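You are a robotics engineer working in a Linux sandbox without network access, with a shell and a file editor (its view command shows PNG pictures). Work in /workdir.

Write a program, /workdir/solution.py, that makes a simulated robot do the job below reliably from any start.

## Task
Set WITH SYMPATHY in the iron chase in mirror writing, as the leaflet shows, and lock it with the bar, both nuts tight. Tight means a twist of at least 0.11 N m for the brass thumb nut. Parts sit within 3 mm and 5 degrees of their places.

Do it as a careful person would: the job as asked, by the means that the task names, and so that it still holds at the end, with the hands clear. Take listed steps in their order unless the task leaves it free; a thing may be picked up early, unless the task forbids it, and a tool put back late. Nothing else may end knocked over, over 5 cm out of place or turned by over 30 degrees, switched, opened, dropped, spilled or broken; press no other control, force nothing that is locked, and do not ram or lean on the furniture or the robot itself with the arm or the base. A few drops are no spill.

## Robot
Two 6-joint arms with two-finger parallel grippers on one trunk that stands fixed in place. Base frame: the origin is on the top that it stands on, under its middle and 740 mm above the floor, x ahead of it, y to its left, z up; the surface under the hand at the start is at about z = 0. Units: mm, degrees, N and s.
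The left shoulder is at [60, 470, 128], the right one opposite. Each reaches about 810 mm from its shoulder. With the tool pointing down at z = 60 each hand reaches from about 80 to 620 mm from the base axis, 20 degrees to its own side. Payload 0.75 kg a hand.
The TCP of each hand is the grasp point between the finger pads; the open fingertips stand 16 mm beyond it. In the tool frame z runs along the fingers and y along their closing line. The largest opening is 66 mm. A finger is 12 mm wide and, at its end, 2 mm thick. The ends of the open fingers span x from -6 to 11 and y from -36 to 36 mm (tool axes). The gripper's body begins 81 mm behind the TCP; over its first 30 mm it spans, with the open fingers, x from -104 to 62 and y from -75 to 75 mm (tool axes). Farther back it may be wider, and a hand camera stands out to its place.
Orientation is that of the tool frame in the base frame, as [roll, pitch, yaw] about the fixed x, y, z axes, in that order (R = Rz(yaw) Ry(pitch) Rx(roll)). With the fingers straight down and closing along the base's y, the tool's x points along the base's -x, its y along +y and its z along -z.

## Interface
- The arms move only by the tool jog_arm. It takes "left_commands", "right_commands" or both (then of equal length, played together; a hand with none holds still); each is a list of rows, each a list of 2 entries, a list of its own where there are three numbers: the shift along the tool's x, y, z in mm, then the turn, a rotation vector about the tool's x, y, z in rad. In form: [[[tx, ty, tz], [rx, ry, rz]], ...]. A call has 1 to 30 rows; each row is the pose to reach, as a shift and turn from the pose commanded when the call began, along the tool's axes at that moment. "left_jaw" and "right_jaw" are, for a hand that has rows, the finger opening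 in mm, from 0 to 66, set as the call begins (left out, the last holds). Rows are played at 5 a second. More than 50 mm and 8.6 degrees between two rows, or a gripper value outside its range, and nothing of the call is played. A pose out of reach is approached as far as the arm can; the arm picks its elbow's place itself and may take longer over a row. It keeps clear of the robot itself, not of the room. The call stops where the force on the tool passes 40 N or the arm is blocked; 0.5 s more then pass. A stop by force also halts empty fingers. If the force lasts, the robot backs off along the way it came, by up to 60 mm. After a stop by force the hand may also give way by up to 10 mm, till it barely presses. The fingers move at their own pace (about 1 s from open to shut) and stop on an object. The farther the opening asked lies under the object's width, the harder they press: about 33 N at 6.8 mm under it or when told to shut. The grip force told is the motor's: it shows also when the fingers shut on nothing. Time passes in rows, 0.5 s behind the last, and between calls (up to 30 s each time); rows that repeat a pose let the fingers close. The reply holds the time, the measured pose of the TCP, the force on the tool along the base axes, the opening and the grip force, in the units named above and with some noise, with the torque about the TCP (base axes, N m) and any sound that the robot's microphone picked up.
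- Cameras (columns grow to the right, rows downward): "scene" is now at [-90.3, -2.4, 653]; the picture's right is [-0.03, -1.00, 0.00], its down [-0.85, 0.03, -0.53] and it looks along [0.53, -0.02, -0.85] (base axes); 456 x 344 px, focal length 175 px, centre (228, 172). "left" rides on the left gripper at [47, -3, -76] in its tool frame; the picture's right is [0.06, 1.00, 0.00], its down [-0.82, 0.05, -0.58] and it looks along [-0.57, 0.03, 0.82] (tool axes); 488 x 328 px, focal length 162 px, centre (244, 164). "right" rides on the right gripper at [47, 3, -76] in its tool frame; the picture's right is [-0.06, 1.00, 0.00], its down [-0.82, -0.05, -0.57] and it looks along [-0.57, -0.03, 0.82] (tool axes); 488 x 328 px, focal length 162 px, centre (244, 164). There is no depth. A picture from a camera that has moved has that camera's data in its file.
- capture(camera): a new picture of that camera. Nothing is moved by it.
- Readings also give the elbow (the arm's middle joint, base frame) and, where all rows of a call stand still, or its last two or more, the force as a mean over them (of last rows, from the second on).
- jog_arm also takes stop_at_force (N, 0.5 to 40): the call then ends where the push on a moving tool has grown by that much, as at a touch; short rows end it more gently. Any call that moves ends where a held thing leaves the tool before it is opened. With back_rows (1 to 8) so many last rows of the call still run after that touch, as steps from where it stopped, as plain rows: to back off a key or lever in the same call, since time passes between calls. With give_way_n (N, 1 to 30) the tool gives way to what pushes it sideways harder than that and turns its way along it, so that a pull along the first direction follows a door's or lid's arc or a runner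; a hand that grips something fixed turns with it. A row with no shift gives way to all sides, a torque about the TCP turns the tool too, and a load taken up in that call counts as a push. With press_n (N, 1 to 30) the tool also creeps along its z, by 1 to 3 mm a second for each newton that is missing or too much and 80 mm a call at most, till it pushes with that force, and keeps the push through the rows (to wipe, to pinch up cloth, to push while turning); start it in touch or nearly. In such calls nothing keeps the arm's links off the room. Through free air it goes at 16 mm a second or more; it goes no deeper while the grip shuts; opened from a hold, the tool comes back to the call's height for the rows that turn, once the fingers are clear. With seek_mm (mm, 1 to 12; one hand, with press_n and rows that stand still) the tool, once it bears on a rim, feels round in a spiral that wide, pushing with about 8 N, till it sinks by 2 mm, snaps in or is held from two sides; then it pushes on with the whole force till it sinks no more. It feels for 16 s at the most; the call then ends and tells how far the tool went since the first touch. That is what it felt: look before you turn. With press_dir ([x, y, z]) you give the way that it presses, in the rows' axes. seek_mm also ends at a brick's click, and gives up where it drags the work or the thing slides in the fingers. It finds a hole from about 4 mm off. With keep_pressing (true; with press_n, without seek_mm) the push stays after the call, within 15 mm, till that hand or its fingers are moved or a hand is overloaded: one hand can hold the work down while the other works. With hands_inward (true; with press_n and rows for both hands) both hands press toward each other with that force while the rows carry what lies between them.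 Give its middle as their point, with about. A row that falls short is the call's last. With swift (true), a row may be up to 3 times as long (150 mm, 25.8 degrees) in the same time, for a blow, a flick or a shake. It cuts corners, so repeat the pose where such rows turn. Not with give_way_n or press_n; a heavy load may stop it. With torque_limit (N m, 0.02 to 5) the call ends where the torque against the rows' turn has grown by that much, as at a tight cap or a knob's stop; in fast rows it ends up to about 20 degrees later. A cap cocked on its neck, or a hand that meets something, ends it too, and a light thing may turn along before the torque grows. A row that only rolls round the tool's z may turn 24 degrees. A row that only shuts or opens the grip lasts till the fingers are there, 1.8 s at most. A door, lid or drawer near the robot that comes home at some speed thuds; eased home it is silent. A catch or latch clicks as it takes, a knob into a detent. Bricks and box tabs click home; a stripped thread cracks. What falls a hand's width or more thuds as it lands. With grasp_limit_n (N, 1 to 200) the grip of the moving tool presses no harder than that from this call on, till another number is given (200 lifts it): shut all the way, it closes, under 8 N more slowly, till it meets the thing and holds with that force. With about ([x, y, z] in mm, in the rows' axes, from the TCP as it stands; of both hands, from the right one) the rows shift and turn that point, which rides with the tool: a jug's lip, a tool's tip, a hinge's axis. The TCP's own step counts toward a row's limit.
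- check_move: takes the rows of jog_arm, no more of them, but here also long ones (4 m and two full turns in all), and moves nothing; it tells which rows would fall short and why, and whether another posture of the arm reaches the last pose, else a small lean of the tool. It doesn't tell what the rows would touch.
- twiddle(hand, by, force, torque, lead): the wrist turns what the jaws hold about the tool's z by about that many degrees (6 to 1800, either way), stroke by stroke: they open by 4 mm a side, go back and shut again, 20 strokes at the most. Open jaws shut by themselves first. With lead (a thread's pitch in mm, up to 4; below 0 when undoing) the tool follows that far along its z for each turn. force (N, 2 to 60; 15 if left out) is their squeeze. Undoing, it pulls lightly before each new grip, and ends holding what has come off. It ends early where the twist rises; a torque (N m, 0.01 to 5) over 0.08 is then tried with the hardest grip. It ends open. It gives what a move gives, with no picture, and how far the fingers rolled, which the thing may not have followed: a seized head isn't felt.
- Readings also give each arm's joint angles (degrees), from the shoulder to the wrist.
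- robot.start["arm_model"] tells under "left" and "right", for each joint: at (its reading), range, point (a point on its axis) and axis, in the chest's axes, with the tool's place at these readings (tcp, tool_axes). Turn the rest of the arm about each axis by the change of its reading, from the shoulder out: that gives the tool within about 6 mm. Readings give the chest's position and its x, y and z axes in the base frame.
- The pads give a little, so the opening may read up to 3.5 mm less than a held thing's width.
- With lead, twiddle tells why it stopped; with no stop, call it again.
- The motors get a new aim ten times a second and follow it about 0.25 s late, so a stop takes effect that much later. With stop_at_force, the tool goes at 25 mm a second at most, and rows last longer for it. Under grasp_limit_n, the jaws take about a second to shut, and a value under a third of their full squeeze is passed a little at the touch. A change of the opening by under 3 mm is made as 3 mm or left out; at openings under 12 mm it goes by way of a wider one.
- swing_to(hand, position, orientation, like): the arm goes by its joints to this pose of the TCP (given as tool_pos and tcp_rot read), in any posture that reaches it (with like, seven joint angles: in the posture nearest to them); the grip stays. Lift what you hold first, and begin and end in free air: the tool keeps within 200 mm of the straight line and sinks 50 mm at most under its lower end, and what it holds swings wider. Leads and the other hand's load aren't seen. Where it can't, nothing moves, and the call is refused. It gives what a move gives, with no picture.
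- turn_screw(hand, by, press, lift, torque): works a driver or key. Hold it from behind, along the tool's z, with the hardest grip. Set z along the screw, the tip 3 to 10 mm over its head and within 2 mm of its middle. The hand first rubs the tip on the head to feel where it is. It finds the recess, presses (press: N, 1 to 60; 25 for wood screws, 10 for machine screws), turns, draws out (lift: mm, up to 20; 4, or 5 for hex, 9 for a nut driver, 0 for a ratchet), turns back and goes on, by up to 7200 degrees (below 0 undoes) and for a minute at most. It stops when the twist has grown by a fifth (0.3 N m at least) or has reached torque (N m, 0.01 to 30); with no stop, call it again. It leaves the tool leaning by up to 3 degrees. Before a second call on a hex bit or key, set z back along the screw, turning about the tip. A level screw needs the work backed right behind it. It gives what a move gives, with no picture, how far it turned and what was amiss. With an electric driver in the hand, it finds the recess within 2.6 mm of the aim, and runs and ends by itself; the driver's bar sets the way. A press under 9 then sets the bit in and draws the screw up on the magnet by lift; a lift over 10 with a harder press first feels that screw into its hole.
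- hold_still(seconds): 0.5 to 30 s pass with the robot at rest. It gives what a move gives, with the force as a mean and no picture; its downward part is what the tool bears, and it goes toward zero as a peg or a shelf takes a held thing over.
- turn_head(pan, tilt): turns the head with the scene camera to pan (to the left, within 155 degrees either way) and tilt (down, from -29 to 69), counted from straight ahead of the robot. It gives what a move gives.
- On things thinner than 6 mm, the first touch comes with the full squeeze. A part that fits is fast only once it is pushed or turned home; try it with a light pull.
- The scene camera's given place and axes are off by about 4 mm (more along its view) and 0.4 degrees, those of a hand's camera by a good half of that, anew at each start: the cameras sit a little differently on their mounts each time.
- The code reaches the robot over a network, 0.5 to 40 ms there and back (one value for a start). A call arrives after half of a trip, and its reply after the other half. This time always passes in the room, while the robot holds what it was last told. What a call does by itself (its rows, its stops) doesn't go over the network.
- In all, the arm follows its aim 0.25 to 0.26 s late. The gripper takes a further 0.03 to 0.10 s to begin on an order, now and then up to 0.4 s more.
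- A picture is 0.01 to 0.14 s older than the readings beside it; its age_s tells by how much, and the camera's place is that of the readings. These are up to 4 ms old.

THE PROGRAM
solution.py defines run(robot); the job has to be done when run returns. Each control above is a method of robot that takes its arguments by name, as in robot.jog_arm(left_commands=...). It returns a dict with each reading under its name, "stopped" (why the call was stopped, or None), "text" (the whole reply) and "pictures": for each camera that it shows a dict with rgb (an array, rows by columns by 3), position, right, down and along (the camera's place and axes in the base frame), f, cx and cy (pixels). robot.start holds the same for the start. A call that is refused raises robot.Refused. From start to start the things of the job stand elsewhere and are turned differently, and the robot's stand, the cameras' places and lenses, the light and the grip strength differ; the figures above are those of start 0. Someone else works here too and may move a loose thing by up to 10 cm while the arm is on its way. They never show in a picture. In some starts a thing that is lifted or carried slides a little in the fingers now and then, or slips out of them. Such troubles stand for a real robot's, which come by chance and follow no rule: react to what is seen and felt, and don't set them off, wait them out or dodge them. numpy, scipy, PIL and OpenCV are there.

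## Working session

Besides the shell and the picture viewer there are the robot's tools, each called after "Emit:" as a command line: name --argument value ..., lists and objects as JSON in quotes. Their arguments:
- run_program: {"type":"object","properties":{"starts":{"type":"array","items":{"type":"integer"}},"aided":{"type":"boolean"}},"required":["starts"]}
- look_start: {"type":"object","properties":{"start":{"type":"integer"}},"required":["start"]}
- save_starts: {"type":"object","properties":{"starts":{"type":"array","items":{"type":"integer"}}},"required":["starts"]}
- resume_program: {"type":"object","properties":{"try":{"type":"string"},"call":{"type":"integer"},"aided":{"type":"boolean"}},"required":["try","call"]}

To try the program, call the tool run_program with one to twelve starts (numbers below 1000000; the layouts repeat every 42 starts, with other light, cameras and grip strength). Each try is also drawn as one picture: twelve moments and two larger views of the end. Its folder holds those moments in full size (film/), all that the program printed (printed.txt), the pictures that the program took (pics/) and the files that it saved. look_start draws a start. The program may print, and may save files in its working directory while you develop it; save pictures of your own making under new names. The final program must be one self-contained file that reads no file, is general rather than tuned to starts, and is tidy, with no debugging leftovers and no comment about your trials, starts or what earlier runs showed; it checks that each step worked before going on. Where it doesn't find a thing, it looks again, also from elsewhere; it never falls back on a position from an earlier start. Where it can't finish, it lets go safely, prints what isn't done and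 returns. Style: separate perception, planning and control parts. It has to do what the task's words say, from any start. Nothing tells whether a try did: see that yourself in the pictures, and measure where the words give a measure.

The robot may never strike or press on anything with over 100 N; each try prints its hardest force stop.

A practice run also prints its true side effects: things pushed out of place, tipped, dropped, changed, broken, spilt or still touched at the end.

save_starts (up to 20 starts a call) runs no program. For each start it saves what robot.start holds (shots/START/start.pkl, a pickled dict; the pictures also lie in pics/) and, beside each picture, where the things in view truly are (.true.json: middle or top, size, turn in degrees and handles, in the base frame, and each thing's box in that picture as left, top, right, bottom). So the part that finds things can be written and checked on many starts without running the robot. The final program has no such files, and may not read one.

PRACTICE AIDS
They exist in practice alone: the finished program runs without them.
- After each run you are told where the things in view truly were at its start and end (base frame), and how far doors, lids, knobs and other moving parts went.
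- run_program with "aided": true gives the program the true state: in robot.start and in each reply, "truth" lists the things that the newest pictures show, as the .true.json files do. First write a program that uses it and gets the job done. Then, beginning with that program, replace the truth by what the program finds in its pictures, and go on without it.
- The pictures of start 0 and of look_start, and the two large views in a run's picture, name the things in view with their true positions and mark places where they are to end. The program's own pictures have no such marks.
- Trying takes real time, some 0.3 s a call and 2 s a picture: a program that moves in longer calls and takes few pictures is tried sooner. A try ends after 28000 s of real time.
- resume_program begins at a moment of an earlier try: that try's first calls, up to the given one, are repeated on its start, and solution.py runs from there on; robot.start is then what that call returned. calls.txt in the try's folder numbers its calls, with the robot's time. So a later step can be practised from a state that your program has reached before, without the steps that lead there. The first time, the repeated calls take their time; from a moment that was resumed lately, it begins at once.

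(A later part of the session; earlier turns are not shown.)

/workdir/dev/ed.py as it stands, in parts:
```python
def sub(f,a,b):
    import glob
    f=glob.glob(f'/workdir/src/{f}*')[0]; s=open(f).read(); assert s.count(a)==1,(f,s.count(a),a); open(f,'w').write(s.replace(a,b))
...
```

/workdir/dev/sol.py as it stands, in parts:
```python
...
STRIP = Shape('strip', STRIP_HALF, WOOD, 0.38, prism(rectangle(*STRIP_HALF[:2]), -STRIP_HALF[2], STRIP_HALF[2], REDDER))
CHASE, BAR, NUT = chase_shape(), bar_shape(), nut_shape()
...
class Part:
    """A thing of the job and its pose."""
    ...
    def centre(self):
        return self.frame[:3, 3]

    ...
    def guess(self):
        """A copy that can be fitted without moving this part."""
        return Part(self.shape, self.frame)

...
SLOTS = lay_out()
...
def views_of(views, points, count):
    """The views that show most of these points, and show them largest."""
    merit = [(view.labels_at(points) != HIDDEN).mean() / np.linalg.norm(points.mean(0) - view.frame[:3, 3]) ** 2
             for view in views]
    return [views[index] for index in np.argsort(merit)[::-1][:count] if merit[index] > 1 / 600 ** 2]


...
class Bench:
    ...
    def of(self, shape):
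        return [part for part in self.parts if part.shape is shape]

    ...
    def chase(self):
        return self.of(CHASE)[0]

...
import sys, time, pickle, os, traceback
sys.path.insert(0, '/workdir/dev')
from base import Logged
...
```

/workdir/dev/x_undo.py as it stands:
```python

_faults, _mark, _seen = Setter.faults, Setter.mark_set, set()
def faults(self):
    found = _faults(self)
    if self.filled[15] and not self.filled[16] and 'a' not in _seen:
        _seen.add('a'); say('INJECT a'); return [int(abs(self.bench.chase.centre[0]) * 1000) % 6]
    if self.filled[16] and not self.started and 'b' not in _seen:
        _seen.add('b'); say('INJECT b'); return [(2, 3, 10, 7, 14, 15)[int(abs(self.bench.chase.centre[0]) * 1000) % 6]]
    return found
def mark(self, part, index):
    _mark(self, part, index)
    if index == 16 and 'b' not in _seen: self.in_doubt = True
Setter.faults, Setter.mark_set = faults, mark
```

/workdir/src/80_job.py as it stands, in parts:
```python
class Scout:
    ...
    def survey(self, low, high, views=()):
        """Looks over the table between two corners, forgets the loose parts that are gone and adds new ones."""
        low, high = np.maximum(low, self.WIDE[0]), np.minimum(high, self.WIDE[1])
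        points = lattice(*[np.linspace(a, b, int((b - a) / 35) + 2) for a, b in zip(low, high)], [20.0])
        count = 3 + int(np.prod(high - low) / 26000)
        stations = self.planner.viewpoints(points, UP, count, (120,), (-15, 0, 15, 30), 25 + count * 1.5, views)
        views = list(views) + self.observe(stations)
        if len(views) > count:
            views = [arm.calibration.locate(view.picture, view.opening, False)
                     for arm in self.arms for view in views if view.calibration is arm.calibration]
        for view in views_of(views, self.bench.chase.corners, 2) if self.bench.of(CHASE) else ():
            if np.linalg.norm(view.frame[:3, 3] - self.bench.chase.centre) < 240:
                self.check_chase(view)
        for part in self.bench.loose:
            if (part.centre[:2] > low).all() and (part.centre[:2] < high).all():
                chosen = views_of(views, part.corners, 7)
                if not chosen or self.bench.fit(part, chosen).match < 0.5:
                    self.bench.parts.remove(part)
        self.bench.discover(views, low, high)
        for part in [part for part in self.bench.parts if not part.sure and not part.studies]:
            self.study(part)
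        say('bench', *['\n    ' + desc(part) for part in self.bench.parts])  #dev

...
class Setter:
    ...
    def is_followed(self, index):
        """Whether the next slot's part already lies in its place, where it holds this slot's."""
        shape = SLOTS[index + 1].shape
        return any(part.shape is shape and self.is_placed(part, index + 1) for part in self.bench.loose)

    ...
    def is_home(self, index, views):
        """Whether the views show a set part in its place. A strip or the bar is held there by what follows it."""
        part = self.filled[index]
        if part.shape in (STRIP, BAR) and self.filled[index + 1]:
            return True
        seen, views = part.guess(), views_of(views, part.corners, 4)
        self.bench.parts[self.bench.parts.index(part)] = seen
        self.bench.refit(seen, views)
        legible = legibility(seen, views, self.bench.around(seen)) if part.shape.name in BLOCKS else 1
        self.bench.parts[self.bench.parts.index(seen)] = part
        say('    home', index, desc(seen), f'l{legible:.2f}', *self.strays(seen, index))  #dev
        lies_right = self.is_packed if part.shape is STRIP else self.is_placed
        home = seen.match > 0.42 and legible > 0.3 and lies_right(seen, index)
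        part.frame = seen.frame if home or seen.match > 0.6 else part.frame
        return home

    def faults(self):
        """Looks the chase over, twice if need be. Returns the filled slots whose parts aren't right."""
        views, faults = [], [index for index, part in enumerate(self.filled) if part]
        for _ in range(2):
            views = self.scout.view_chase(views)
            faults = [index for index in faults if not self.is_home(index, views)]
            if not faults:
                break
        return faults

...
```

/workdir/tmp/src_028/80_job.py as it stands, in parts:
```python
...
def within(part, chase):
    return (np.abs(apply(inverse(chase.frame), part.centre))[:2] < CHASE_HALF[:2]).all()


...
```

```bash
cd /workdir; sed -n '/^HOME 15/,$p' runs/052_start3056/dev.txt | grep -v -E '    chase|  view|seed|settle' | cut -c1-170 | head -120 | grep -v -E '    home (0|1|4|5|7|8|9|1[0-4]) '
```

```text
HOME 15 strip [ 0.1  -0.03  0.   -0.    0.   -0.26] t 656.1 cpu 27
    home 2 I(-5.1,-6.9,28.8) y89 t0 m0.57 g26 v3F? l1.30 [ 0.02 -0.38 -0.  ] [ 0.16 -0.03  0.  ]
    home 3 T(-5.0,9.0,28.8) y-90 t0 m0.67 g48 v3F? l1.16 [ 0.07  0.22 -0.  ] [ 0.15  0.34 -0.  ]
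    home 15 strip(-70.8,1.5,23.7) y-0 t0 m0.81 g33 v2F l1.00 [0.33 1.34 0.  ] [0.62 1.37 0.  ]
INJECT a
mend [4]
study H(-5.1,29.3,28.8) y-90 t0 m0.75 g37 v1F
   -> H(-5.1,29.2,28.8) y-90 t0 m0.58 g66 v4F H(-5.1,29.2,28.8) y-90 t0 m0.58 g64 v4F
HOME 4 H [ 0.07 -0.03 -0.    0.    0.    0.03] t 673.4 cpu 31
HOME 5 butterfly [ 0.05  0.08 -0.    0.    0.    0.16] t 673.4 cpu 31
HOME 6 strip [-0.12  0.51 -0.   -0.   -0.   -0.16] t 673.4 cpu 31
HOME 7 S [ 0.5   0.31 -0.   -0.    0.    0.12] t 673.4 cpu 31
HOME 8 Y [ 0.43  0.3   0.    0.   -0.   -0.42] t 673.4 cpu 31
HOME 9 M [ 0.37 -0.23 -0.   -0.    0.    0.08] t 673.4 cpu 31
HOME 10 P [ 0.4   0.06  0.   -0.   -0.    0.48] t 673.4 cpu 31
HOME 11 A [ 0.56  0.46  0.    0.   -0.   -0.45] t 673.4 cpu 31
HOME 12 T [ 0.45  0.83  0.    0.    0.   -0.92] t 673.4 cpu 31
HOME 13 H [ 0.46  0.5   0.   -0.   -0.   -0.35] t 673.4 cpu 31
HOME 14 Y [ 0.45  0.66  0.   -0.   -0.   -0.19] t 673.4 cpu 31
    rest strip(-70.6,2.9,23.7) y-0 t0 m0.72 g15 v1F [ 0.11  1.35 -0.    0.01 -0.16 -0.01]
    push t 683.9 [-7.   0.3 -0.3 -0.1 -0.1 -0.2] F [0.0, 0.3, 1.5] o 55.8 0.0
    push t 685.2 [-2.7 -1.9 -0.6  0.2  0.7 -1.1] F [-4.9, 4.5, 0.5] o 55.8 0.0
    push t 686.6 [-4.5  1.1 -2.   0.1  0.3  0. ] F [2.6, -5.6, -1.4] o 55.8 0.0
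    rest strip(-70.5,0.2,23.7) y-0 t0 m0.74 g28 v1F [ 0.1   0.03  0.   -0.   -0.06 -0.31]
HOME 15 strip [ 0.04  0.02  0.   -0.   -0.06 -0.3 ] t 689.2 cpu 32
    home 2 I(-5.0,-6.7,28.8) y91 t0 m0.57 g20 v3F? l1.14 [-0.72 -0.47 -0.  ] [-0.5   0.08  0.  ]
    home 3 T(-4.8,9.1,28.8) y-91 t0 m0.65 g30 v3F? l0.99 [-0.63 -0.28 -0.  ] [-0.13  0.5   0.  ]
    home 15 strip(-70.8,-0.3,23.7) y-0 t0 m0.86 g56 v3F l1.00 [-0.72 -0.55 -0.03] [ 0.03 -0.5   0.03]
mend []
move 16 bar(95.8,-7.5,18.5) y-1 t0 m0.84 g237 v7F left cost 1.8 open 36 tilt 12 roll 0 direct
    pick 0.23370162837476233 bar(95.9,-7.7,18.5) y-1 t0 m0.87 g37 v0?
    at t 709.2 [ 0.4  0.6  0.2  0.2  0.2 -0. ] F [-3.2, 4.6, 0.3] o 36.0 0.1
    shut t 711.4 [-0.2  1.   0.3  0.3  0.4 -0.1] F [0.3, -0.5, -0.5] o 21.4 31.3
    held m0.88 n63 0 [-0.13  0.17 -0.33  0.05  0.01 -0.08] 21.4
    held m0.87 n63 0 [-0.08  0.04 -0.23 -0.01  0.26  0.03] 21.4
    over t 722.3 [-0.3 -0.3  0.  -0.7 -0.   0.3] F [0.0, 1.1, -2.1] o 21.4 31.5
    peck t 723.9 [ 0.7 -0.7  0.2 -0.8 -0.3  0.1] F [-1.4, 1.6, 7.2] o 21.4 30.9
    held m0.85 n63 0 [-0.03 -0.08  0.19 -0.04 -0.82 -0.06] 21.4
    holes [  2.12 -56.74   0.04   2.02  53.26   0.11]
    held m0.76 n63 0 [ 0.06  0.02 -0.02 -0.02  0.02  0.03] 21.4
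    over t 735.3 [-0.8 -0.3 -0.2  0.   0.1 -0.1] F [0.1, -1.8, -1.2] o 21.4 30.7
    peck t 737.0 [-1.2  1.1 -5.2  0.  -0.1  0. ] F [-1.5, 2.0, 0.1] o 21.4 30.9
    held m0.76 n63 0 [-0.   -0.03 -0.   -0.03 -0.03 -0.  ] 21.4
    holes [ -0.21 -54.77  -5.21  -0.03  55.23  -5.23]
    bring[ 0  2 18] t 738.4 [-1.  -1.5  2.2 -0.3 -0.1 -0.3] F [-2.0, 2.0, -1.4] o 21.4 30.8
    bring[ 0.   2.  12.5] t 739.5 [-0.7 -1.5  4.2 -0.4 -0.3 -0.1] F [-0.4, 1.6, 3.6] o 21.4 31.4
    bring[-0.5 -3.3 12.5] t 740.8 [-0.3  2.3  2.9 -0.1 -0.2  0. ] F [-3.9, 9.2, 4.2] o 21.4 31.2
    bring[-0.5 -2.2  6. ] t 742.3 [-0.1  1.1  8.5 -0.6 -0.2 -0.1] F [-1.1, 0.9, 7.7] o 21.4 31.1
    bring[ 0 -2 18] t 743.8 [-1.3  1.  -0.8  0.3 -0.2 -0.4] F [3.0, -4.4, -1.6] o 21.4 30.8
    bring[ 0.  -2.  12.5] t 745.2 [-0.7  1.   3.6 -0.2 -0.1 -0.3] F [-1.4, 0.5, 4.1] o 21.4 31.0
    bring[-0.5  3.3 12.5] t 746.7 [-1.3 -2.7  2.3 -0.6 -0.1 -0.7] F [3.3, -7.8, -3.0] o 21.4 31.7
    bring[-0.5  2.2  6. ] t 748.4 [-1.7 -1.8  3.3 -0.6 -0.2 -0.3] F [-0.9, 1.1, -1.0] o 21.4 31.7
    rest bar(-90.2,0.7,24.8) y-0 t0 m0.89 g34 v1F [ 1.36  0.33  0.   -0.    0.   -0.29]
HOME 16 bar [-0.83  0.58  0.   -0.    0.   -0.29] t 752.6 cpu 34
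    home 2 I(-4.9,-6.9,28.8) y91 t0 m0.62 g24 v3F? l1.16 [-0.15 -0.05 -0.  ] [0.06 0.46 0.  ]
    home 3 T(-4.9,9.1,28.8) y-90 t0 m0.69 g49 v3F? l1.03 [-0.09  0.72 -0.  ] [-0.05  0.78  0.  ]
    home 16 bar(-90.2,0.9,24.8) y-0 t0 m0.84 g97 v3F l1.00 [-0.47  1.04  0.  ] [-0.23  1.07  0.  ]
INJECT b
mend [3]
study T(-4.9,9.1,28.8) y-90 t0 m0.74 g25 v1F
   -> T(-5.1,9.1,28.8) y-90 t0 m0.54 g42 v4F? T(-5.2,9.2,28.8) y-90 t0 m0.54 g41 v4F?
HOME 3 T [-0.34  0.76 -0.    0.   -0.    0.1 ] t 769.3 cpu 37
HOME 4 H [-0.02  0.52 -0.   -0.   -0.    0.22] t 769.3 cpu 37
HOME 5 butterfly [-0.17  0.88 -0.    0.   -0.   -0.11] t 769.3 cpu 37
HOME 6 strip [-0.12  0.51 -0.   -0.   -0.   -0.16] t 769.3 cpu 37
HOME 7 S [ 0.22  0.23 -0.   -0.    0.   -0.52] t 769.3 cpu 37
HOME 8 Y [ 0.17  0.57 -0.    0.    0.   -0.72] t 769.3 cpu 37
HOME 9 M [ 0.08  0.04 -0.   -0.    0.    0.04] t 769.3 cpu 37
HOME 10 P [ 0.07  0.39  0.   -0.    0.    0.12] t 769.3 cpu 37
HOME 11 A [ 0.21  0.77 -0.   -0.    0.   -0.62] t 769.3 cpu 37
HOME 12 T [ 0.04  1.5   0.    0.01 -0.   -0.12] t 769.3 cpu 37
HOME 13 H [ 0.12  0.83  0.   -0.    0.    0.14] t 769.3 cpu 37
HOME 14 Y [0.05 1.08 0.   0.   0.   0.06] t 769.3 cpu 37
HOME 15 strip [-0.34 -0.52  0.   -0.   -0.28 -0.23] t 769.3 cpu 37
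    home 2 I(-5.1,-6.3,28.8) y90 t0 m0.62 g26 v3F? l1.25 [-1.4  0.  -0. ] [-1.36  0.1   0.  ]
    home 3 T(-5.1,8.8,28.8) y-90 t0 m0.68 g37 v3F? l1.16 [-1.43 -0.34 -0.  ] [-1.32 -0.16  0.  ]
```

```bash
cd /workdir && grep -n -E '^(move|HOME|TROUBLE|mend|study|search|INJECT)|   ->|prop' runs/052_start3057/dev.txt | cut -c1-150 | sed -n '/HOME 14/,$p' | head -95
```

```text
338:HOME 14 Y [-2.52  0.56 -0.    0.   -0.    0.15] t 578.6 cpu 27
339:move 15 strip(46.0,-391.1,17.4) y165 t0 m0.93 g258 v7F right cost 1.1 open 28 tilt 12 roll 0 direct
355:    prop 48 24
368:HOME 15 strip [-0.19 -0.31  0.   -0.   -0.   -0.18] t 629.6 cpu 28
390:INJECT a
391:mend [2]
395:study I(-4.9,-6.7,28.8) y91 t0 m0.89 g28 v1F
396:   -> I(-5.3,-6.8,28.8) y-90 t0 m0.53 g30 v4F? I(-9.0,-2.9,34.3) y-78 t135 m0.35 g-5 v4?
432:HOME 2 I [-0.67 -0.28 -0.   -0.    0.   -0.16] t 648.1 cpu 38
433:HOME 3 T [-0.52  0.04 -0.    0.   -0.   -0.75] t 648.1 cpu 38
434:HOME 4 H [-0.4  -0.48 -0.   -0.   -0.   -0.23] t 648.1 cpu 38
435:HOME 5 butterfly [-0.6   0.21 -0.   -0.   -0.   -0.2 ] t 648.1 cpu 38
436:move 6 S(-48.7,-76.9,28.8) y-90 t0 m0.73 g57 v3F right cost 3.4 open 44 tilt 10 roll 0 [ -46.  -200.    22.5]
444:move 6 T(-48.6,32.3,28.8) y-91 t0 m0.78 g63 v3F left cost 3.3 open 44 tilt 0 roll 0 [-46.  200.   22.5]
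452:move 6 H(-48.7,52.8,28.8) y-90 t0 m0.73 g76 v3F left cost 3.6 open 39 tilt 0 roll 0 [ 46.  250.   22.5]
462:move 6 Y(-48.7,74.4,28.8) y-90 t0 m0.88 g89 v3F left cost 3.1 open 35 tilt 0 roll 0 [-46.  300.   22.5]
470:move 6 P(-48.7,-10.8,28.8) y-90 t0 m0.65 g53 v3F left cost 4.1 open 44 tilt 0 roll 0 [ 92.  325.   22.5]
489:mend []
526:move 6 M(-48.8,-33.8,28.8) y-90 t0 m0.79 g131 v3F right cost 3.8 open 44 tilt 0 roll 0 [  46.  -250.    22.5]
533:move 6 Y(-48.9,-57.8,28.8) y-89 t0 m0.82 g80 v3F right cost 1.1 open 35 tilt 0 roll 0 [ -69.  -300.    22.5]
541:move 6 A(-48.8,11.6,28.8) y-89 t0 m0.92 g128 v3F left cost 1.4 open 37 tilt 0 roll 0 [ 92.  200.   22.5]
550:move 6 strip(-71.8,-1.0,23.7) y0 t0 m0.83 g65 v3F left cost 0.7 open 28 tilt 0 roll 0 direct
573:    prop 68 30
575:TROUBLE left arm stopped in row 8 (left hand): the force on the tool changed by as much as was asked
578:    prop 48 24
580:TROUBLE left arm stopped in row 7 (left hand): the force on the tool changed by as much as was asked
583:    prop 55 40
585:TROUBLE left arm stopped in row 7 (left hand): the force on the tool changed by as much as was asked
598:mend []
626:move 6 strip(-40.8,-0.7,40.1) y1 t11 m0.63 g41 v3 left cost 1.6 open 28 tilt 7 roll 0 [-92.  150.   17.4]
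631:TROUBLE the grip on the strip failed
632:move 6 strip(-40.3,-0.9,40.1) y0 t11 m0.63 g41 v4 left cost 1.7 open 28 tilt 7 roll 0 [-92.  150.   17.4]
637:TROUBLE the grip on the strip failed
638:move 6 strip(-39.9,-0.2,39.8) y1 t12 m0.63 g41 v5 right cost 2.2 open 28 tilt 12 roll 0 [  23.  -350.    17.4]
647:TROUBLE the grip on the strip failed
648:move 6 strip(-40.3,0.0,39.8) y0 t12 m0.63 g41 v6 right cost 2.2 open 28 tilt 21 roll 0 [  23.  -350.    17.4]
655:TROUBLE the grip on the strip failed
656:move 6 strip(-39.3,-0.1,39.6) y0 t12 m0.63 g41 v7 left cost 3.6 open 28 tilt 7 roll 0 [-92.  150.   17.4]
663:TROUBLE the grip on the strip failed
664:move 6 strip(-39.1,0.2,39.7) y1 t12 m0.63 g41 v8 left cost 3.6 open 28 tilt 7 roll 0 [-92.  150.   17.4]
670:TROUBLE the grip on the strip failed
671:move 6 strip(-39.8,0.8,39.5) y0 t12 m0.63 g41 v1 right cost 4.5 open 22 tilt 12 roll 0 [  23.  -350.    17.4]
678:TROUBLE the grip on the strip failed
691:mend []
700:study strip(-41.3,-0.8,41.0) y0 t12 m0.50 g25 v3?
702:   -> strip(-41.6,-0.7,40.4) y0 t11 m0.46 g25 v6? strip(-40.8,-1.2,23.7) y-0 t0 m0.79 g139 v6F
724:    prop 59 38
726:TROUBLE left arm stopped in row 7 (left hand): the force on the tool changed by as much as was asked
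729:    prop 72 61
738:study strip(-31.6,-2.6,23.5) y2 t21 m0.47 g6 v1?
740:   -> strip(-38.3,-0.6,23.7) y2 t0 m0.44 g10 v4F? strip(-39.5,-0.4,23.7) y-1 t1 m0.55 g33 v4F
743:    prop 51 26
749:HOME 6 strip [  2.42  -1.27   0.55   0.97 -13.97   0.27] t 1113.0 cpu 64
750:move 7 S(-45.6,-200.2,22.5) y-30 t0 m0.81 g34 v1F right cost 0.4 open 44 tilt 0 roll 0 direct
762:TROUBLE the S met something on its way
776:mend []
807:study strip(-41.0,0.3,23.7) y0 t0 m0.85 g86 v3F
809:   -> strip(-40.9,0.3,23.7) y0 t0 m0.81 g130 v6F strip(-40.9,0.5,31.6) y0 t5 m0.64 g97 v6
810:TROUBLE no way was found to grip a part
814:study strip(-40.9,0.3,23.7) y0 t0 m0.81 g130 v6F
816:   -> strip(-40.9,-0.6,23.7) y0 t0 m0.71 g130 v8F strip(-40.9,-0.7,23.7) y0 t0 m0.72 g133 v8F
817:TROUBLE no way was found to grip a part
821:study strip(-40.9,-0.7,23.7) y0 t0 m0.72 g133 v8F
823:   -> strip(-40.8,-0.5,23.7) y0 t0 m0.70 g120 v8F strip(-40.7,-0.5,23.7) y0 t0 m0.70 g120 v8F
824:TROUBLE no way was found to grip a part
838:mend []
867:study strip(-41.0,0.3,23.7) y0 t0 m0.87 g89 v3F
869:   -> strip(-40.9,0.3,23.7) y0 t0 m0.83 g137 v6F strip(-40.3,1.1,34.1) y-0 t14 m0.55 g60 v6
870:TROUBLE no way was found to grip a part
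874:study strip(-40.9,0.3,23.7) y0 t0 m0.83 g137 v6F
876:   -> strip(-40.8,-0.5,23.7) y0 t0 m0.73 g136 v8F strip(-40.8,-0.4,23.7) y0 t0 m0.74 g139 v8F
877:TROUBLE no way was found to grip a part
881:study strip(-40.8,-0.4,23.7) y0 t0 m0.74 g139 v8F
883:   -> strip(-40.7,-0.2,23.7) y0 t0 m0.69 g117 v8F strip(-40.6,-0.5,23.7) y0 t0 m0.68 g113 v8F
884:TROUBLE no way was found to grip a part
888:study strip(-40.7,-0.2,23.7) y0 t0 m0.69 g117 v8F
890:   -> strip(-40.6,0.3,23.7) y0 t0 m0.72 g118 v8F strip(-40.4,-12.8,23.7) y0 t2 m0.70 g116 v8F
891:TROUBLE no way was found to grip a part
895:study strip(-40.6,0.3,23.7) y0 t0 m0.72 g118 v8F
897:   -> strip(-40.7,0.3,23.7) y0 t0 m0.75 g129 v8F strip(-40.7,-2.4,23.7) y-0 t0 m0.74 g122 v8F
898:TROUBLE no way was found to grip a part
902:study strip(-40.7,0.3,23.7) y0 t0 m0.75 g129 v8F
904:   -> strip(-40.5,0.2,23.7) y-0 t0 m0.67 g106 v8F strip(-40.6,0.2,23.7) y0 t0 m0.68 g110 v8F
905:TROUBLE no way was found to grip a part
909:study strip(-40.6,0.2,23.7) y0 t0 m0.68 g110 v8F
911:   -> strip(-40.8,-0.5,23.7) y0 t0 m0.71 g120 v8F strip(-40.9,-0.3,36.5) y-0 t1 m0.52 g53 v8?
912:TROUBLE no way was found to grip a part
926:mend []
955:study strip(-41.0,0.3,23.7) y0 t0 m0.85 g87 v3F
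957:   -> strip(-40.9,0.3,23.7) y0 t0 m0.81 g132 v6F strip(-40.3,0.9,34.2) y-0 t15 m0.54 g59 v6?
958:TROUBLE no way was found to grip a part
962:study strip(-40.9,0.3,23.7) y0 t0 m0.81 g132 v6F
964:   -> strip(-40.8,-0.6,23.7) y0 t0 m0.72 g135 v8F strip(-40.8,-0.6,23.7) y0 t0 m0.73 g136 v8F
965:TROUBLE no way was found to grip a part
969:study strip(-40.8,-0.6,23.7) y0 t0 m0.73 g136 v8F
```

```bash
cd /workdir && sed -n '396,436p' runs/052_start3057/dev.txt | grep -v -E '  view' | cut -c1-170 | tail -32; echo ....; sed -n '/^INJECT b/,$p' runs/052_start3056/dev.txt | sed -n '/^HOME 15/,$p' | grep -v -E '    chase|  view|settle|    home ([0-9]|1[0-4]) ' | cut -c1-170 | head -60
```

```text
   seed strip [-23.75 -39.25  23.  ] 0.41 strip(-39.2,-13.3,23.7) y0 t0 m0.64 g24 v3F False
     stances -33 -35 -30 -29 -30 -28 -24 -29 -25 -22
   seed strip [-23.75  24.75  23.  ] 0.36 strip(-47.0,14.8,63.1) y-1 t9 m0.27 g-22 v3? False
   seed None [-19.75 -79.25  23.  ] 0.42 butterfly(-32.6,-57.1,27.7) y82 t95 m0.20 g-19 v3? False
   seed None [-23.75 -67.25  23.  ] 0.42 butterfly(-27.8,-56.9,27.0) y80 t87 m0.31 g-12 v3? False
   seed None [-27.75 -47.25  23.  ] 0.40 butterfly(-35.2,-51.9,32.2) y89 t90 m0.17 g-24 v3F? False
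   seed None [-31.75 -83.25  23.  ] 0.40 I(-29.5,-69.5,30.3) y-0 t6 m0.24 g-24 v3? True
   seed None [-27.75 -31.25  23.  ] 0.39 butterfly(-38.9,-50.9,46.4) y59 t174 m0.30 g-12 v3? True
bench 
    chase(-41.9,0.4,20.3) y0 t0 m0.92 g455 v7F 
    bar(71.9,0.2,18.5) y0 t0 m0.89 g210 v7F 
    nut(121.8,83.2,21.5) y6 t0 m0.88 g128 v7F 
    strip(-70.9,-1.0,23.7) y0 t0 m0.67 g35 v3F 
    S(-48.7,-76.9,28.8) y-90 t0 m0.73 g57 v3F 
    T(-48.6,32.3,28.8) y-91 t0 m0.78 g63 v3F 
    T(-4.9,9.0,28.8) y-91 t0 m0.66 g38 v3F 
    H(-4.8,29.0,28.8) y-90 t0 m0.70 g63 v3F 
    H(-48.7,52.8,28.8) y-90 t0 m0.73 g76 v3F 
    Y(-48.7,74.4,28.8) y-90 t0 m0.88 g89 v3F 
    P(-48.7,-10.8,28.8) y-90 t0 m0.65 g53 v3F 
    M(-48.7,-33.7,28.8) y-90 t0 m0.74 g108 v3F 
    butterfly(-5.0,63.0,28.8) y-90 t0 m0.79 g98 v3F 
    W(-4.4,-26.6,28.8) y-90 t0 m0.81 g43 v1F 
    butterfly(-4.3,-63.0,28.8) y-90 t0 m0.90 g47 v1F 
    Y(-48.8,-57.8,28.8) y-90 t0 m0.79 g76 v3F 
    A(-48.7,11.1,28.8) y-91 t0 m0.78 g86 v3F 
    I(-5.0,-6.7,28.8) y-90 t0 m0.64 g24 v2F?
HOME 2 I [-0.67 -0.28 -0.   -0.    0.   -0.16] t 648.1 cpu 38
HOME 3 T [-0.52  0.04 -0.    0.   -0.   -0.75] t 648.1 cpu 38
HOME 4 H [-0.4  -0.48 -0.   -0.   -0.   -0.23] t 648.1 cpu 38
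HOME 5 butterfly [-0.6   0.21 -0.   -0.   -0.   -0.2 ] t 648.1 cpu 38
move 6 S(-48.7,-76.9,28.8) y-90 t0 m0.73 g57 v3F right cost 3.4 open 44 tilt 10 roll 0 [ -46.  -200.    22.5]
....
HOME 15 strip [-0.34 -0.52  0.   -0.   -0.28 -0.23] t 769.3 cpu 37
    home 15 strip(-72.7,-0.4,23.7) y-0 t0 m0.71 g46 v3F l1.00 [-3.53 -0.71 -0.  ] [-2.36 -0.61  0.  ]
    home 15 strip(-72.7,-0.3,23.7) y-0 t0 m0.60 g54 v4F l1.00 [-2.46 -0.24 -0.  ] [-2.14 -0.22  0.  ]
mend [15]
study strip(-72.7,-0.3,23.7) y-0 t0 m0.74 g28 v1F
     stances 33 35 31 27 31 33 13 27 35 15
   -> strip(-72.3,-0.7,23.7) y-0 t0 m0.61 g36 v4F strip(-72.5,0.2,23.7) y-0 t0 m0.60 g35 v4F
HOME 15 strip [-1.96 -0.61  0.    0.    0.   -0.3 ] t 797.5 cpu 40
    home 15 strip(-72.7,-0.4,23.7) y-0 t0 m0.65 g31 v3F l1.00 [-3.31 -0.59 -0.  ] [-2.24 -0.51  0.  ]
    home 15 strip(-72.6,-0.4,23.7) y-0 t0 m0.60 g53 v4F l1.00 [-2.44 -0.31 -0.  ] [-2.25 -0.29  0.  ]
mend [15]
study strip(-73.1,-0.6,23.7) y-0 t0 m0.61 g36 v4F
     stances 25 35 24 14 24 49 20 14 50 17
   -> strip(-70.5,0.2,23.7) y-0 t0 m0.62 g47 v7F strip(-70.8,-0.8,24.0) y-178 t90 m0.59 g50 v7F
study bar(-90.2,0.9,24.8) y-0 t0 m0.89 g34 v1F
     stances 63 14 -47 -4 -47 -48 -32 -4 -60 -6
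   -> bar(-90.3,1.2,24.8) y-0 t0 m0.67 g65 v4F bar(-90.3,1.1,24.8) y-0 t0 m0.66 g63 v4F
TROUBLE no way was found to grip a part
study bar(-90.3,1.2,24.8) y-0 t0 m0.67 g65 v4F
     stances 145 -61
   -> bar(-90.3,2.1,24.8) y-0 t0 m0.76 g145 v7F bar(-90.3,2.1,24.8) y-0 t0 m0.76 g145 v7F
TROUBLE no way was found to grip a part
mend []
study bar(-90.3,2.1,24.8) y-0 t0 m0.76 g145 v7F
     stances -25 -31 -86 -67 -86 -48 -67 -67 -98 -65
   -> bar(-90.3,2.1,24.8) y-0 t0 m0.66 g110 v8F bar(-84.4,1.4,37.9) y-0 t3 m0.34 g-25 v8?
TROUBLE no way was found to grip a part
study bar(-90.3,2.1,24.8) y-0 t0 m0.66 g110 v8F
     stances -45 -36 -67 -31 -67 -56 -83 -31 -91 -94
   -> bar(-90.3,2.2,24.8) y-0 t0 m0.72 g146 v8F bar(-86.3,3.0,38.2) y-77 t90 m0.33 g-31 v8?
TROUBLE no way was found to grip a part
study bar(-90.3,2.2,24.8) y-0 t0 m0.72 g146 v8F
     stances -27 -47 -72 -72 -72 -42 -100 -72 -42 -85
   -> bar(-90.3,2.2,24.8) y-0 t0 m0.66 g117 v8F bar(-84.4,1.1,38.0) y-0 t2 m0.33 g-27 v8?
TROUBLE no way was found to grip a part
study bar(-90.3,2.2,24.8) y-0 t0 m0.66 g117 v8F
     stances -27 -49 -86 -87 -86 -78 -76 -87 -86 -71
   -> bar(-90.2,2.0,24.8) y-0 t0 m0.69 g130 v8F bar(-84.3,-1.0,37.9) y-0 t2 m0.33 g-27 v8?
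TROUBLE no way was found to grip a part
study bar(-90.2,2.0,24.8) y-0 t0 m0.69 g130 v8F
     stances -45 -30 -92 -91 -92 -88 -76 -91 -92 -71
   -> bar(-89.6,0.3,24.0) y0 t1 m0.70 g122 v8 bar(-86.3,2.5,38.7) y-6 t87 m0.33 g-30 v8?
TROUBLE no way was found to grip a part
study bar(-89.6,0.3,24.0) y0 t1 m0.70 g122 v8
     stances -66 -45 -65 -51 -65 -91 -96 -51 -65 -105
   -> bar(-90.2,1.9,24.8) y-0 t0 m0.71 g137 v8F bar(-88.0,1.8,37.4) y32 t88 m0.30 g-45 v8?
TROUBLE no way was found to grip a part
study bar(-90.2,1.9,24.8) y-0 t0 m0.71 g137 v8F
     stances -82 -73 -121 -86 -121 -134 -111 -86 -87 -114
   -> bar(-90.2,1.9,24.8) y-0 t0 m0.64 g111 v8F bar(-87.9,1.1,37.4) y45 t89 m0.25 g-73 v8?
TROUBLE no way was found to grip a part
mend []
study bar(-90.2,1.9,24.8) y-0 t0 m0.64 g111 v8F
     stances -111 -88 -100 -113 -100 -99 -88 -113 -94 -75
   -> bar(-90.3,2.0,24.8) y-0 t0 m0.61 g89 v8F bar(-91.4,-7.5,40.3) y4 t33 m0.23 g-75 v8?
TROUBLE no way was found to grip a part
study bar(-90.3,2.0,24.8) y-0 t0 m0.61 g89 v8F
     stances -56 -58 -4 -84 -4 -25 -76 -84 -83 8
   -> bar(-90.0,1.4,24.8) y-0 t0 m0.56 g71 v8F bar(-89.9,16.0,24.8) y-0 t1 m0.41 g8 v8F?
TROUBLE no way was found to grip a part
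```

```bash
cd /workdir && sed -n '/^class Bench/,/    def fit(/p' src/40_parts.py | grep -v '#dev$'; sed -n '/    def move(/,$p' src/40_parts.py | grep -v '#dev$'; for s in 3058 3059 3060; do echo == $s; grep -n -E '^(TROUBLE|mend|study|INJECT|HOME 1[56])|   ->|prop' runs/052_start$s/dev.txt | sed -n '/INJECT a/,$p' | cut -c1-140; done
```

```text
class Bench:
    """The parts as last seen."""

    PITCH = 4.0
    WORTH = {WOOD: (0, -1, -1, -1, 1, -0.3), BRASS: (0, -0.6, -1, -1, -0.2, 1), STEEL: (0, -1, 0, 1, 0, 0)}

    def __init__(self):
        self.parts, self.leaflet = [], None

    def of(self, shape):
        return [part for part in self.parts if part.shape is shape]

    @property
    def chase(self):
        return self.of(CHASE)[0]

    @property
    def forme(self):
        """The chase and what is set in it."""
        return [part for part in self.parts if part.set or part.shape is CHASE]

    @property
    def loose(self):
        return [part for part in self.parts if not part.set and part.shape is not CHASE]

    def solids(self, centre, radius, but=None):
        near = [part for part in self.parts if part is not but
                and np.linalg.norm(part.centre - centre) < radius + np.linalg.norm(part.shape.half)]
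        return [MAT_SOLID] + [solid for part in near for solid in part.solids()]

    def around(self, part, but=None):
        return self.solids(part.centre, np.linalg.norm(part.shape.half) + 25, but or part)

    def level(self, places, chase=True):
        """The height of the table, the mat or the chase's floor at these places."""
        height = MAT_TOP * (np.abs(places[..., :2]) < MAT_HALF + 1).all(-1)
        for part in self.of(CHASE) * chase:
            inside = (np.abs((places[..., :2] - part.centre[:2]) @ part.frame[:2, :2]) < CHASE_HALF[:2]).all(-1)
            height = np.where(inside, part.centre[2] + CHASE_FLOOR, height)
        return height

    def supports(self, place, radius):
        """The heights of the faces round a place on which a part may lie."""
        eye, rays = np.r_[place[:2], 2000], lattice(*[np.linspace(-radius, radius, 7)] * 2, [-2000])
        hits = ray_hits(eye, rays, [MAT_SOLID] + [solid for part in self.forme for solid in part.solids()])
        return np.unique(np.round(2000 * np.maximum(1 - hits.min(0), 0)))

    def foregrounds(self, views, shape):
        return [foreground(view, self.forme, shape) for view in views] if self.forme else views

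    def _laid_flat(self, shape, frame):
        """The part lying on the face that is nearly down in this pose; None if there is no such face."""
        axis = np.abs(frame[2, :3]).argmax()
        upright = frame[:3, axis] * np.sign(frame[2, axis])
        gap = self.level(frame[:3, 3], shape is not CHASE) + shape.half[axis] - frame[2, 3]
        if np.delete(np.abs(frame[2, :3]) * shape.half, axis).max() > 2.6 + shape.half.max() / 35 or abs(gap) > 5:
            return None
        return Part(shape, nudged(frame, np.r_[gap * UP, np.cross(upright, UP)]))

    def fit(self, part, views, reaches=(4, 2.5, 1.5), but=None):
    def move(self, part, frame):
        """Gives a part a new pose; the chase takes along what is set in it."""
        for other in self.parts if part.shape is CHASE else ():
            if other.set:
                other.frame = frame @ inverse(part.frame) @ other.frame
        part.frame = frame

    def _best_of(self, blocks, views, solids, but=None):
        best = max((self.fit(block, views, but=but) for block in blocks), key=lambda part: part.gain, default=None)
        if best:
            best.sure = best.match > 0.55 and legibility(best, views, solids) > 0.5
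        return best

    def best_block(self, views, frame, half, but=None):
        """The block that fills a box best."""
        solids = self.solids(frame[:3, 3], 50, but)
        return self._best_of(read_block(views, frame, half, solids), views, solids, but)

    def upright_block(self, views, place):
        """The block whose glyph shows near a place; this tells apart blocks that stand side by side."""
        place, solids = np.r_[place[:2], self.level(place) + BLOCK_HEIGHT / 2], self.solids(place, 50)
        return self._best_of(filter(self.has_room, spot_glyphs(views, place, solids)), views, solids)

    def find_block(self, views, place):
        """Finds a block near a place: first lying level, then leaning anyhow, at last by its glyph alone."""
        silhouettes = Silhouettes(self.foregrounds(views, BLOCKS['W']), self.WORTH[WOOD], place, [
            part for part in self.loose if part.shape.colour == WOOD and part.sure
            and np.linalg.norm(part.centre - place) < 35 + part.shape.half.max()])
        boxes = RANDOM.uniform(-1, 1, (400, 9)) * (7, 7, 0, 0.8, 0, 0, 7, 7, 4)
        boxes += np.r_[place[:2], 0, 0, 0, 0, 13, 13, 12]
        supports, spread = self.supports(place, 10), np.array([3, 3, 0, 0.2, 0, 0, 2, 2, 2])
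        boxes[:, 2] = RANDOM.choice(supports, 400)
        found = [self.best_block(views, *silhouettes.search(boxes, spread, block_misfit))]
        for _ in range(2):
            if found[-1] is None or found[-1].match < 0.6:
                boxes[:, 2] = RANDOM.uniform(supports[0] - 3, supports[-1] + 3, 400)
                boxes[:, 3:6] = RANDOM.uniform(-1, 1, (400, 3)) * (np.pi, 0.6, 0.6)
                spread[2:6] = 3, 0.25, 0.25, 0.25
                found.append(self.best_block(views, *silhouettes.search(boxes, spread, block_misfit, 20)))
        if not any(part and part.match > 0.6 for part in found):
            found.append(self.upright_block(views, place))
        return max(filter(None, found), key=lambda part: part.gain, default=None)

    def find_other(self, shape, views, place, yaw):
        """Finds a part that isn't a block, in the same way. Of a nut, the outline of its head is looked for."""
        silhouettes = Silhouettes(self.foregrounds(views, shape), self.WORTH[shape.colour], place)
        half, lift = ((10, 10, 5.5), 9) if shape is NUT else (shape.half, 0)
        boxes = np.array([np.r_[place[:2], foot + lift, yaw, 0, 0, half] for foot in self.supports(place, max(half))])
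        leaning = {CHASE: [], NUT: [rz(a) @ ry(b) for a, b in lattice(range(0, 360, 30), (45, 90, 135)) * DEG]}.get(
            shape, [ry(angle * DEG) for angle in range(0, 180, 30)])
        level = [np.eye(3), {CHASE: rz(np.pi), NUT: rx(np.pi)}.get(shape, ry(np.pi / 2))]
        found = []
        for stances, spread in ((level, (3, 3, lift / 3, 0.03, 0, 0)), (level + leaning, (4, 4, 5, 0.05, 0.08, 0.08))):
            if not found or leaning and max(part.match for part in found) < 0.72:
                frame, _ = silhouettes.search(boxes, np.r_[spread, 0, 0, 0])
                found += [self.fit(Part(shape, frame @ pose(stance) @ shift(z=-lift / 2)), views) for stance in stances]
        return max(found, key=lambda part: part.gain)

    def has_room(self, part):
        """Whether a part can be there: it neither floats nor lies in another."""
        if any((np.abs(apply(inverse(other.frame), part.centre)) < other.shape.half + 3).all() for other in self.loose):
            return False
        skin = np.vstack([box_points(centre - half, centre + half, 5, 0) for centre, half in part.shape.boxes])
        cores = [(frame, half - 3.5) for other in self.forme for frame, half in other.solids()]
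        return clearance(part.frame, skin, self.around(part)) < 7 and clearance(shift(z=9) @ part.frame, skin, [
            (shift(z=9) @ frame, half) for frame, half in cores]) > 0

    def lacks(self, shape):
        """Whether a part of a shape is still to be found; None stands for any block."""
        if shape:
            return len(self.of(shape)) < NEEDED[shape]
        return any(sum(part.sure or part.set for part in self.of(block)) < NEEDED[block] for block in BLOCKS.values())

    def _occupied(self, views, places, shape):
        """How surely something like a shape, and not yet known, stands at each of the places."""
        views, ground = self.foregrounds(views, shape), places + self.level(places, False)[:, None] * UP
        cells = np.max([occupancy(views, ground + height * UP, shape.colour) for height in (5, 12, 19)], 0)
        for chase in self.of(CHASE):
            over = covered(places, chase, 10)
            for height in (26, 33, 40):
                cells[over] = np.maximum(cells[over], occupancy(views, ground[over] + height * UP, shape.colour))
        cells[(np.abs(apply(inverse(self.leaflet[0]), places + 12 * UP)) < self.leaflet[1]).all(1)] = 0
        for part in self.loose:
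            cells[covered(places, part, 5)] = 0
        return np.float32(cells)

    def discover(self, views, low, high):
        """Adds the parts that the views show between two corners and that aren't known yet."""
        axes = [np.arange(a, b, self.PITCH) for a, b in zip(low, high)]
        places = lattice(*axes, [0.0])
        for shape in filter(self.lacks, (CHASE, BAR, NUT, STRIP, None)):
            cells = self._occupied(views, places, shape or BLOCKS['W']).reshape(len(axes[0]), -1)
            fits, yaws = map(np.ravel, footprint_fits(cells, shape.half if shape else np.ones(3) * 8, self.PITCH))
            for _ in range(6 if shape else 30):
                index = fits.argmax()
                if fits[index] < 0.35 or not self.lacks(shape):
                    break
                place = places[index] + (self.level(places[index], False) + 12) * UP
                outline = apply(pose(rz(yaws[index]), place), (shape or NUT).corners)
                chosen = views_of(views, np.vstack([outline, place]), 7)
                part = chosen and (self.find_other(shape, chosen, place, yaws[index]) if shape
                                   else self.find_block(chosen, place))
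                fits[np.linalg.norm(places - places[index], axis=1) < (30 if shape else 12)] = 0
                enough = 0.45 if part and self.forme and within(part, self.chase) else 0.35
                if part and part.match > enough and self.has_room(part):
                    self.parts.append(part)
                    fits[covered(places, part, 7)] = 0
== 3058
411:INJECT a
412:mend [0]
416:study butterfly(-4.9,-64.2,28.8) y-90 t0 m0.90 g46 v1F
417:   -> butterfly(-5.1,-64.0,28.8) y-90 t0 m0.80 g143 v4F butterfly(-5.1,-64.0,28.8) y-90 t0 m0.80 g142 v4F
435:TROUBLE the strip does not lie flat in the chase
439:study strip(-72.7,-1.2,26.3) y-0 t15 m0.80 g23 v1
441:   -> strip(-70.6,-0.4,23.7) y-0 t0 m0.66 g43 v4F strip(-70.6,-0.1,23.7) y-0 t0 m0.69 g45 v4F
442:TROUBLE no way was found to grip a part
450:HOME 15 strip [ 0.03 -0.05  0.   -0.   -0.    0.06] t 704.2 cpu 34
472:mend []
500:HOME 16 bar [-0.79  1.29  0.   -0.    0.    0.04] t 747.8 cpu 36
522:INJECT b
523:mend [7]
527:study S(-48.6,-77.4,28.8) y-90 t0 m0.76 g30 v1F
528:   -> S(-48.3,-77.3,28.8) y-92 t0 m0.55 g49 v4F? S(-48.7,-75.4,28.8) y-89 t0 m0.44 g15 v4F?
537:HOME 15 strip [-0.26 -5.74 -0.99  0.23 -0.31  0.02] t 764.7 cpu 39
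559:mend []
560:HOME 16 bar [-0.55  0.68  0.   -0.    0.02  0.04] t 776.2 cpu 40
== 3059
561:INJECT a
562:mend [0]
566:study butterfly(-4.7,-64.1,28.8) y-90 t0 m0.93 g49 v1F
567:   -> butterfly(-5.8,-62.5,28.8) y-90 t0 m0.60 g70 v4F butterfly(-5.4,-64.2,28.8) y-89 t0 m0.59 g68 v4F
585:TROUBLE the strip does not lie flat in the chase
589:study strip(-73.4,-2.3,26.6) y-0 t16 m0.84 g27 v1
591:   -> strip(-70.7,-0.3,23.7) y-0 t1 m0.66 g34 v4F strip(-71.0,-0.7,23.7) y-0 t0 m0.56 g28 v4F
592:TROUBLE no way was found to grip a part
600:HOME 15 strip [-0.06 -0.14  0.   -0.   -0.   -0.01] t 876.3 cpu 41
622:mend []
642:HOME 16 bar [-0.43 -0.94  0.   -0.    0.    0.04] t 905.5 cpu 44
664:INJECT b
665:mend [7]
669:study S(-48.5,-77.6,28.8) y-91 t0 m0.82 g35 v1F
670:   -> S(-48.3,-77.5,28.8) y-90 t0 m0.62 g75 v4F S(-48.2,-77.5,28.8) y-90 t0 m0.63 g77 v4F
679:HOME 15 strip [-0.13 -0.39  0.   -0.   -0.    0.11] t 920.8 cpu 46
701:mend []
702:HOME 16 bar [ 0.14 -0.47  0.    0.    0.    0.15] t 929.8 cpu 47
== 3060
547:INJECT a
548:mend [2]
552:study I(-4.8,-7.0,28.8) y91 t0 m0.80 g23 v1F
553:   -> I(-5.2,-6.7,28.8) y-90 t0 m0.53 g31 v4F? I(-13.6,-2.3,28.8) y1 t180 m0.40 g1 v4F?
569:TROUBLE the strip does not lie flat in the chase
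573:study strip(-72.4,0.6,24.5) y-0 t13 m0.74 g18 v1
575:   -> strip(-70.7,-0.0,23.7) y-0 t0 m0.70 g44 v4F strip(-70.7,2.1,23.7) y-0 t0 m0.68 g41 v4F
576:TROUBLE no way was found to grip a part
584:HOME 15 strip [-0.31 -0.01  0.    0.    0.    0.02] t 878.9 cpu 43
606:mend []
634:HOME 16 bar [-0.26  0.15  0.   -0.    0.   -0.47] t 926.2 cpu 44
656:INJECT b
657:mend [15]
661:study strip(-71.3,0.0,23.7) y0 t0 m0.76 g29 v1F
663:   -> strip(-70.6,0.2,23.7) y0 t0 m0.62 g35 v4F strip(-72.2,1.6,23.7) y-0 t0 m0.58 g28 v4F
664:HOME 15 strip [ 0.45  0.34  0.    0.    0.   -0.02] t 940.8 cpu 46
693:mend []
694:HOME 16 bar [ 0.45 -0.1   0.    0.    0.   -0.41] t 958.1 cpu 48
```

```bash
cd /workdir && sed -n '/^class Part/,/^def /p' src/20_shapes.py | head -50; sed -n '/^def within/,/^$/p' src/*.py
```

```text
class Part:
    """A thing of the job and its pose."""

    def __init__(self, shape, frame):
        self.shape, self.frame = shape, frame
        self.match = self.gain = self.support = 0.0
        self.views, self.information = [], None
        self.flat = self.set = self.sure = False
        self.studies = 0

    @property
    def centre(self):
        return self.frame[:3, 3]

    @property
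    def corners(self):
        return apply(self.frame, self.shape.corners)

    def guess(self):
        """A copy that can be fitted without moving this part."""
        return Part(self.shape, self.frame)

    def solids(self):
        return [(self.frame @ shift(*centre), half) for centre, half in self.shape.boxes]


def box_points(low, high, spacing, radius):
def within(part, chase):
    return (np.abs(apply(inverse(chase.frame), part.centre))[:2] < CHASE_HALF[:2]).all()
```

```bash
cd /workdir && python3 - <<'EOF'
import sys
sys.path.insert(0,'/workdir/dev')
from ed import *
sub('80','''        if part.shape in (STRIP, BAR) and self.filled[index + 1]:
            return True
        seen, views = part.guess(), views_of(views, part.corners, 4)
''','''        if part.shape in (STRIP, BAR) and (self.filled[index + 1] or self.is_followed(index)):
            return True
        seen = Part(part.shape, self.bench.chase.frame @ SLOTS[index].frame)
        views = views_of(views, seen.corners, 4)
''')
sub('80','''        """Looks the chase over, twice if need be. Returns the filled slots whose parts aren't right."""
        views, faults = [], [index for index, part in enumerate(self.filled) if part]
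        for _ in range(2):
''','''        """Looks the chase over, up to three times. Returns the filled slots whose parts aren't right."""
        views, faults = [], [index for index, part in enumerate(self.filled) if part]
        for _ in range(3):
''')
sub('80','''        """Looks over the table between two corners, forgets the loose parts that are gone and adds new ones."""
''','''        """Looks over the table between two corners, forgets the loose parts that are gone and adds new ones.

        A strip in the chase is kept, as the type may hide it."""
''')
sub('80','''            if (part.centre[:2] > low).all() and (part.centre[:2] < high).all():
''','''            hidden = part.shape is STRIP and any(within(part, chase) for chase in self.bench.of(CHASE))
            if (part.centre[:2] > low).all() and (part.centre[:2] < high).all() and not hidden:
''')
EOF
dev/build.sh dev/x_undo.py; sed -n '/    def find_chase/,/^class /p' src/80_job.py | head -14
```

```text
    def find_chase(self):
        """Finds the chase after it has been moved, with what is set in it."""
        old = self.bench.chase
        filling = [part for part in self.bench.parts if part.set]
        self.bench.parts = [part for part in self.bench.parts if part not in filling + [old]]
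        self.survey(old.centre[:2] - 220, old.centre[:2] + 220)
        new = (self.bench.of(CHASE) or [old])[0]
        self.bench.parts = [part for part in self.bench.parts if not within(part, new)] + filling + [old]
        self.bench.move(old, new.frame)


class Setter:
```

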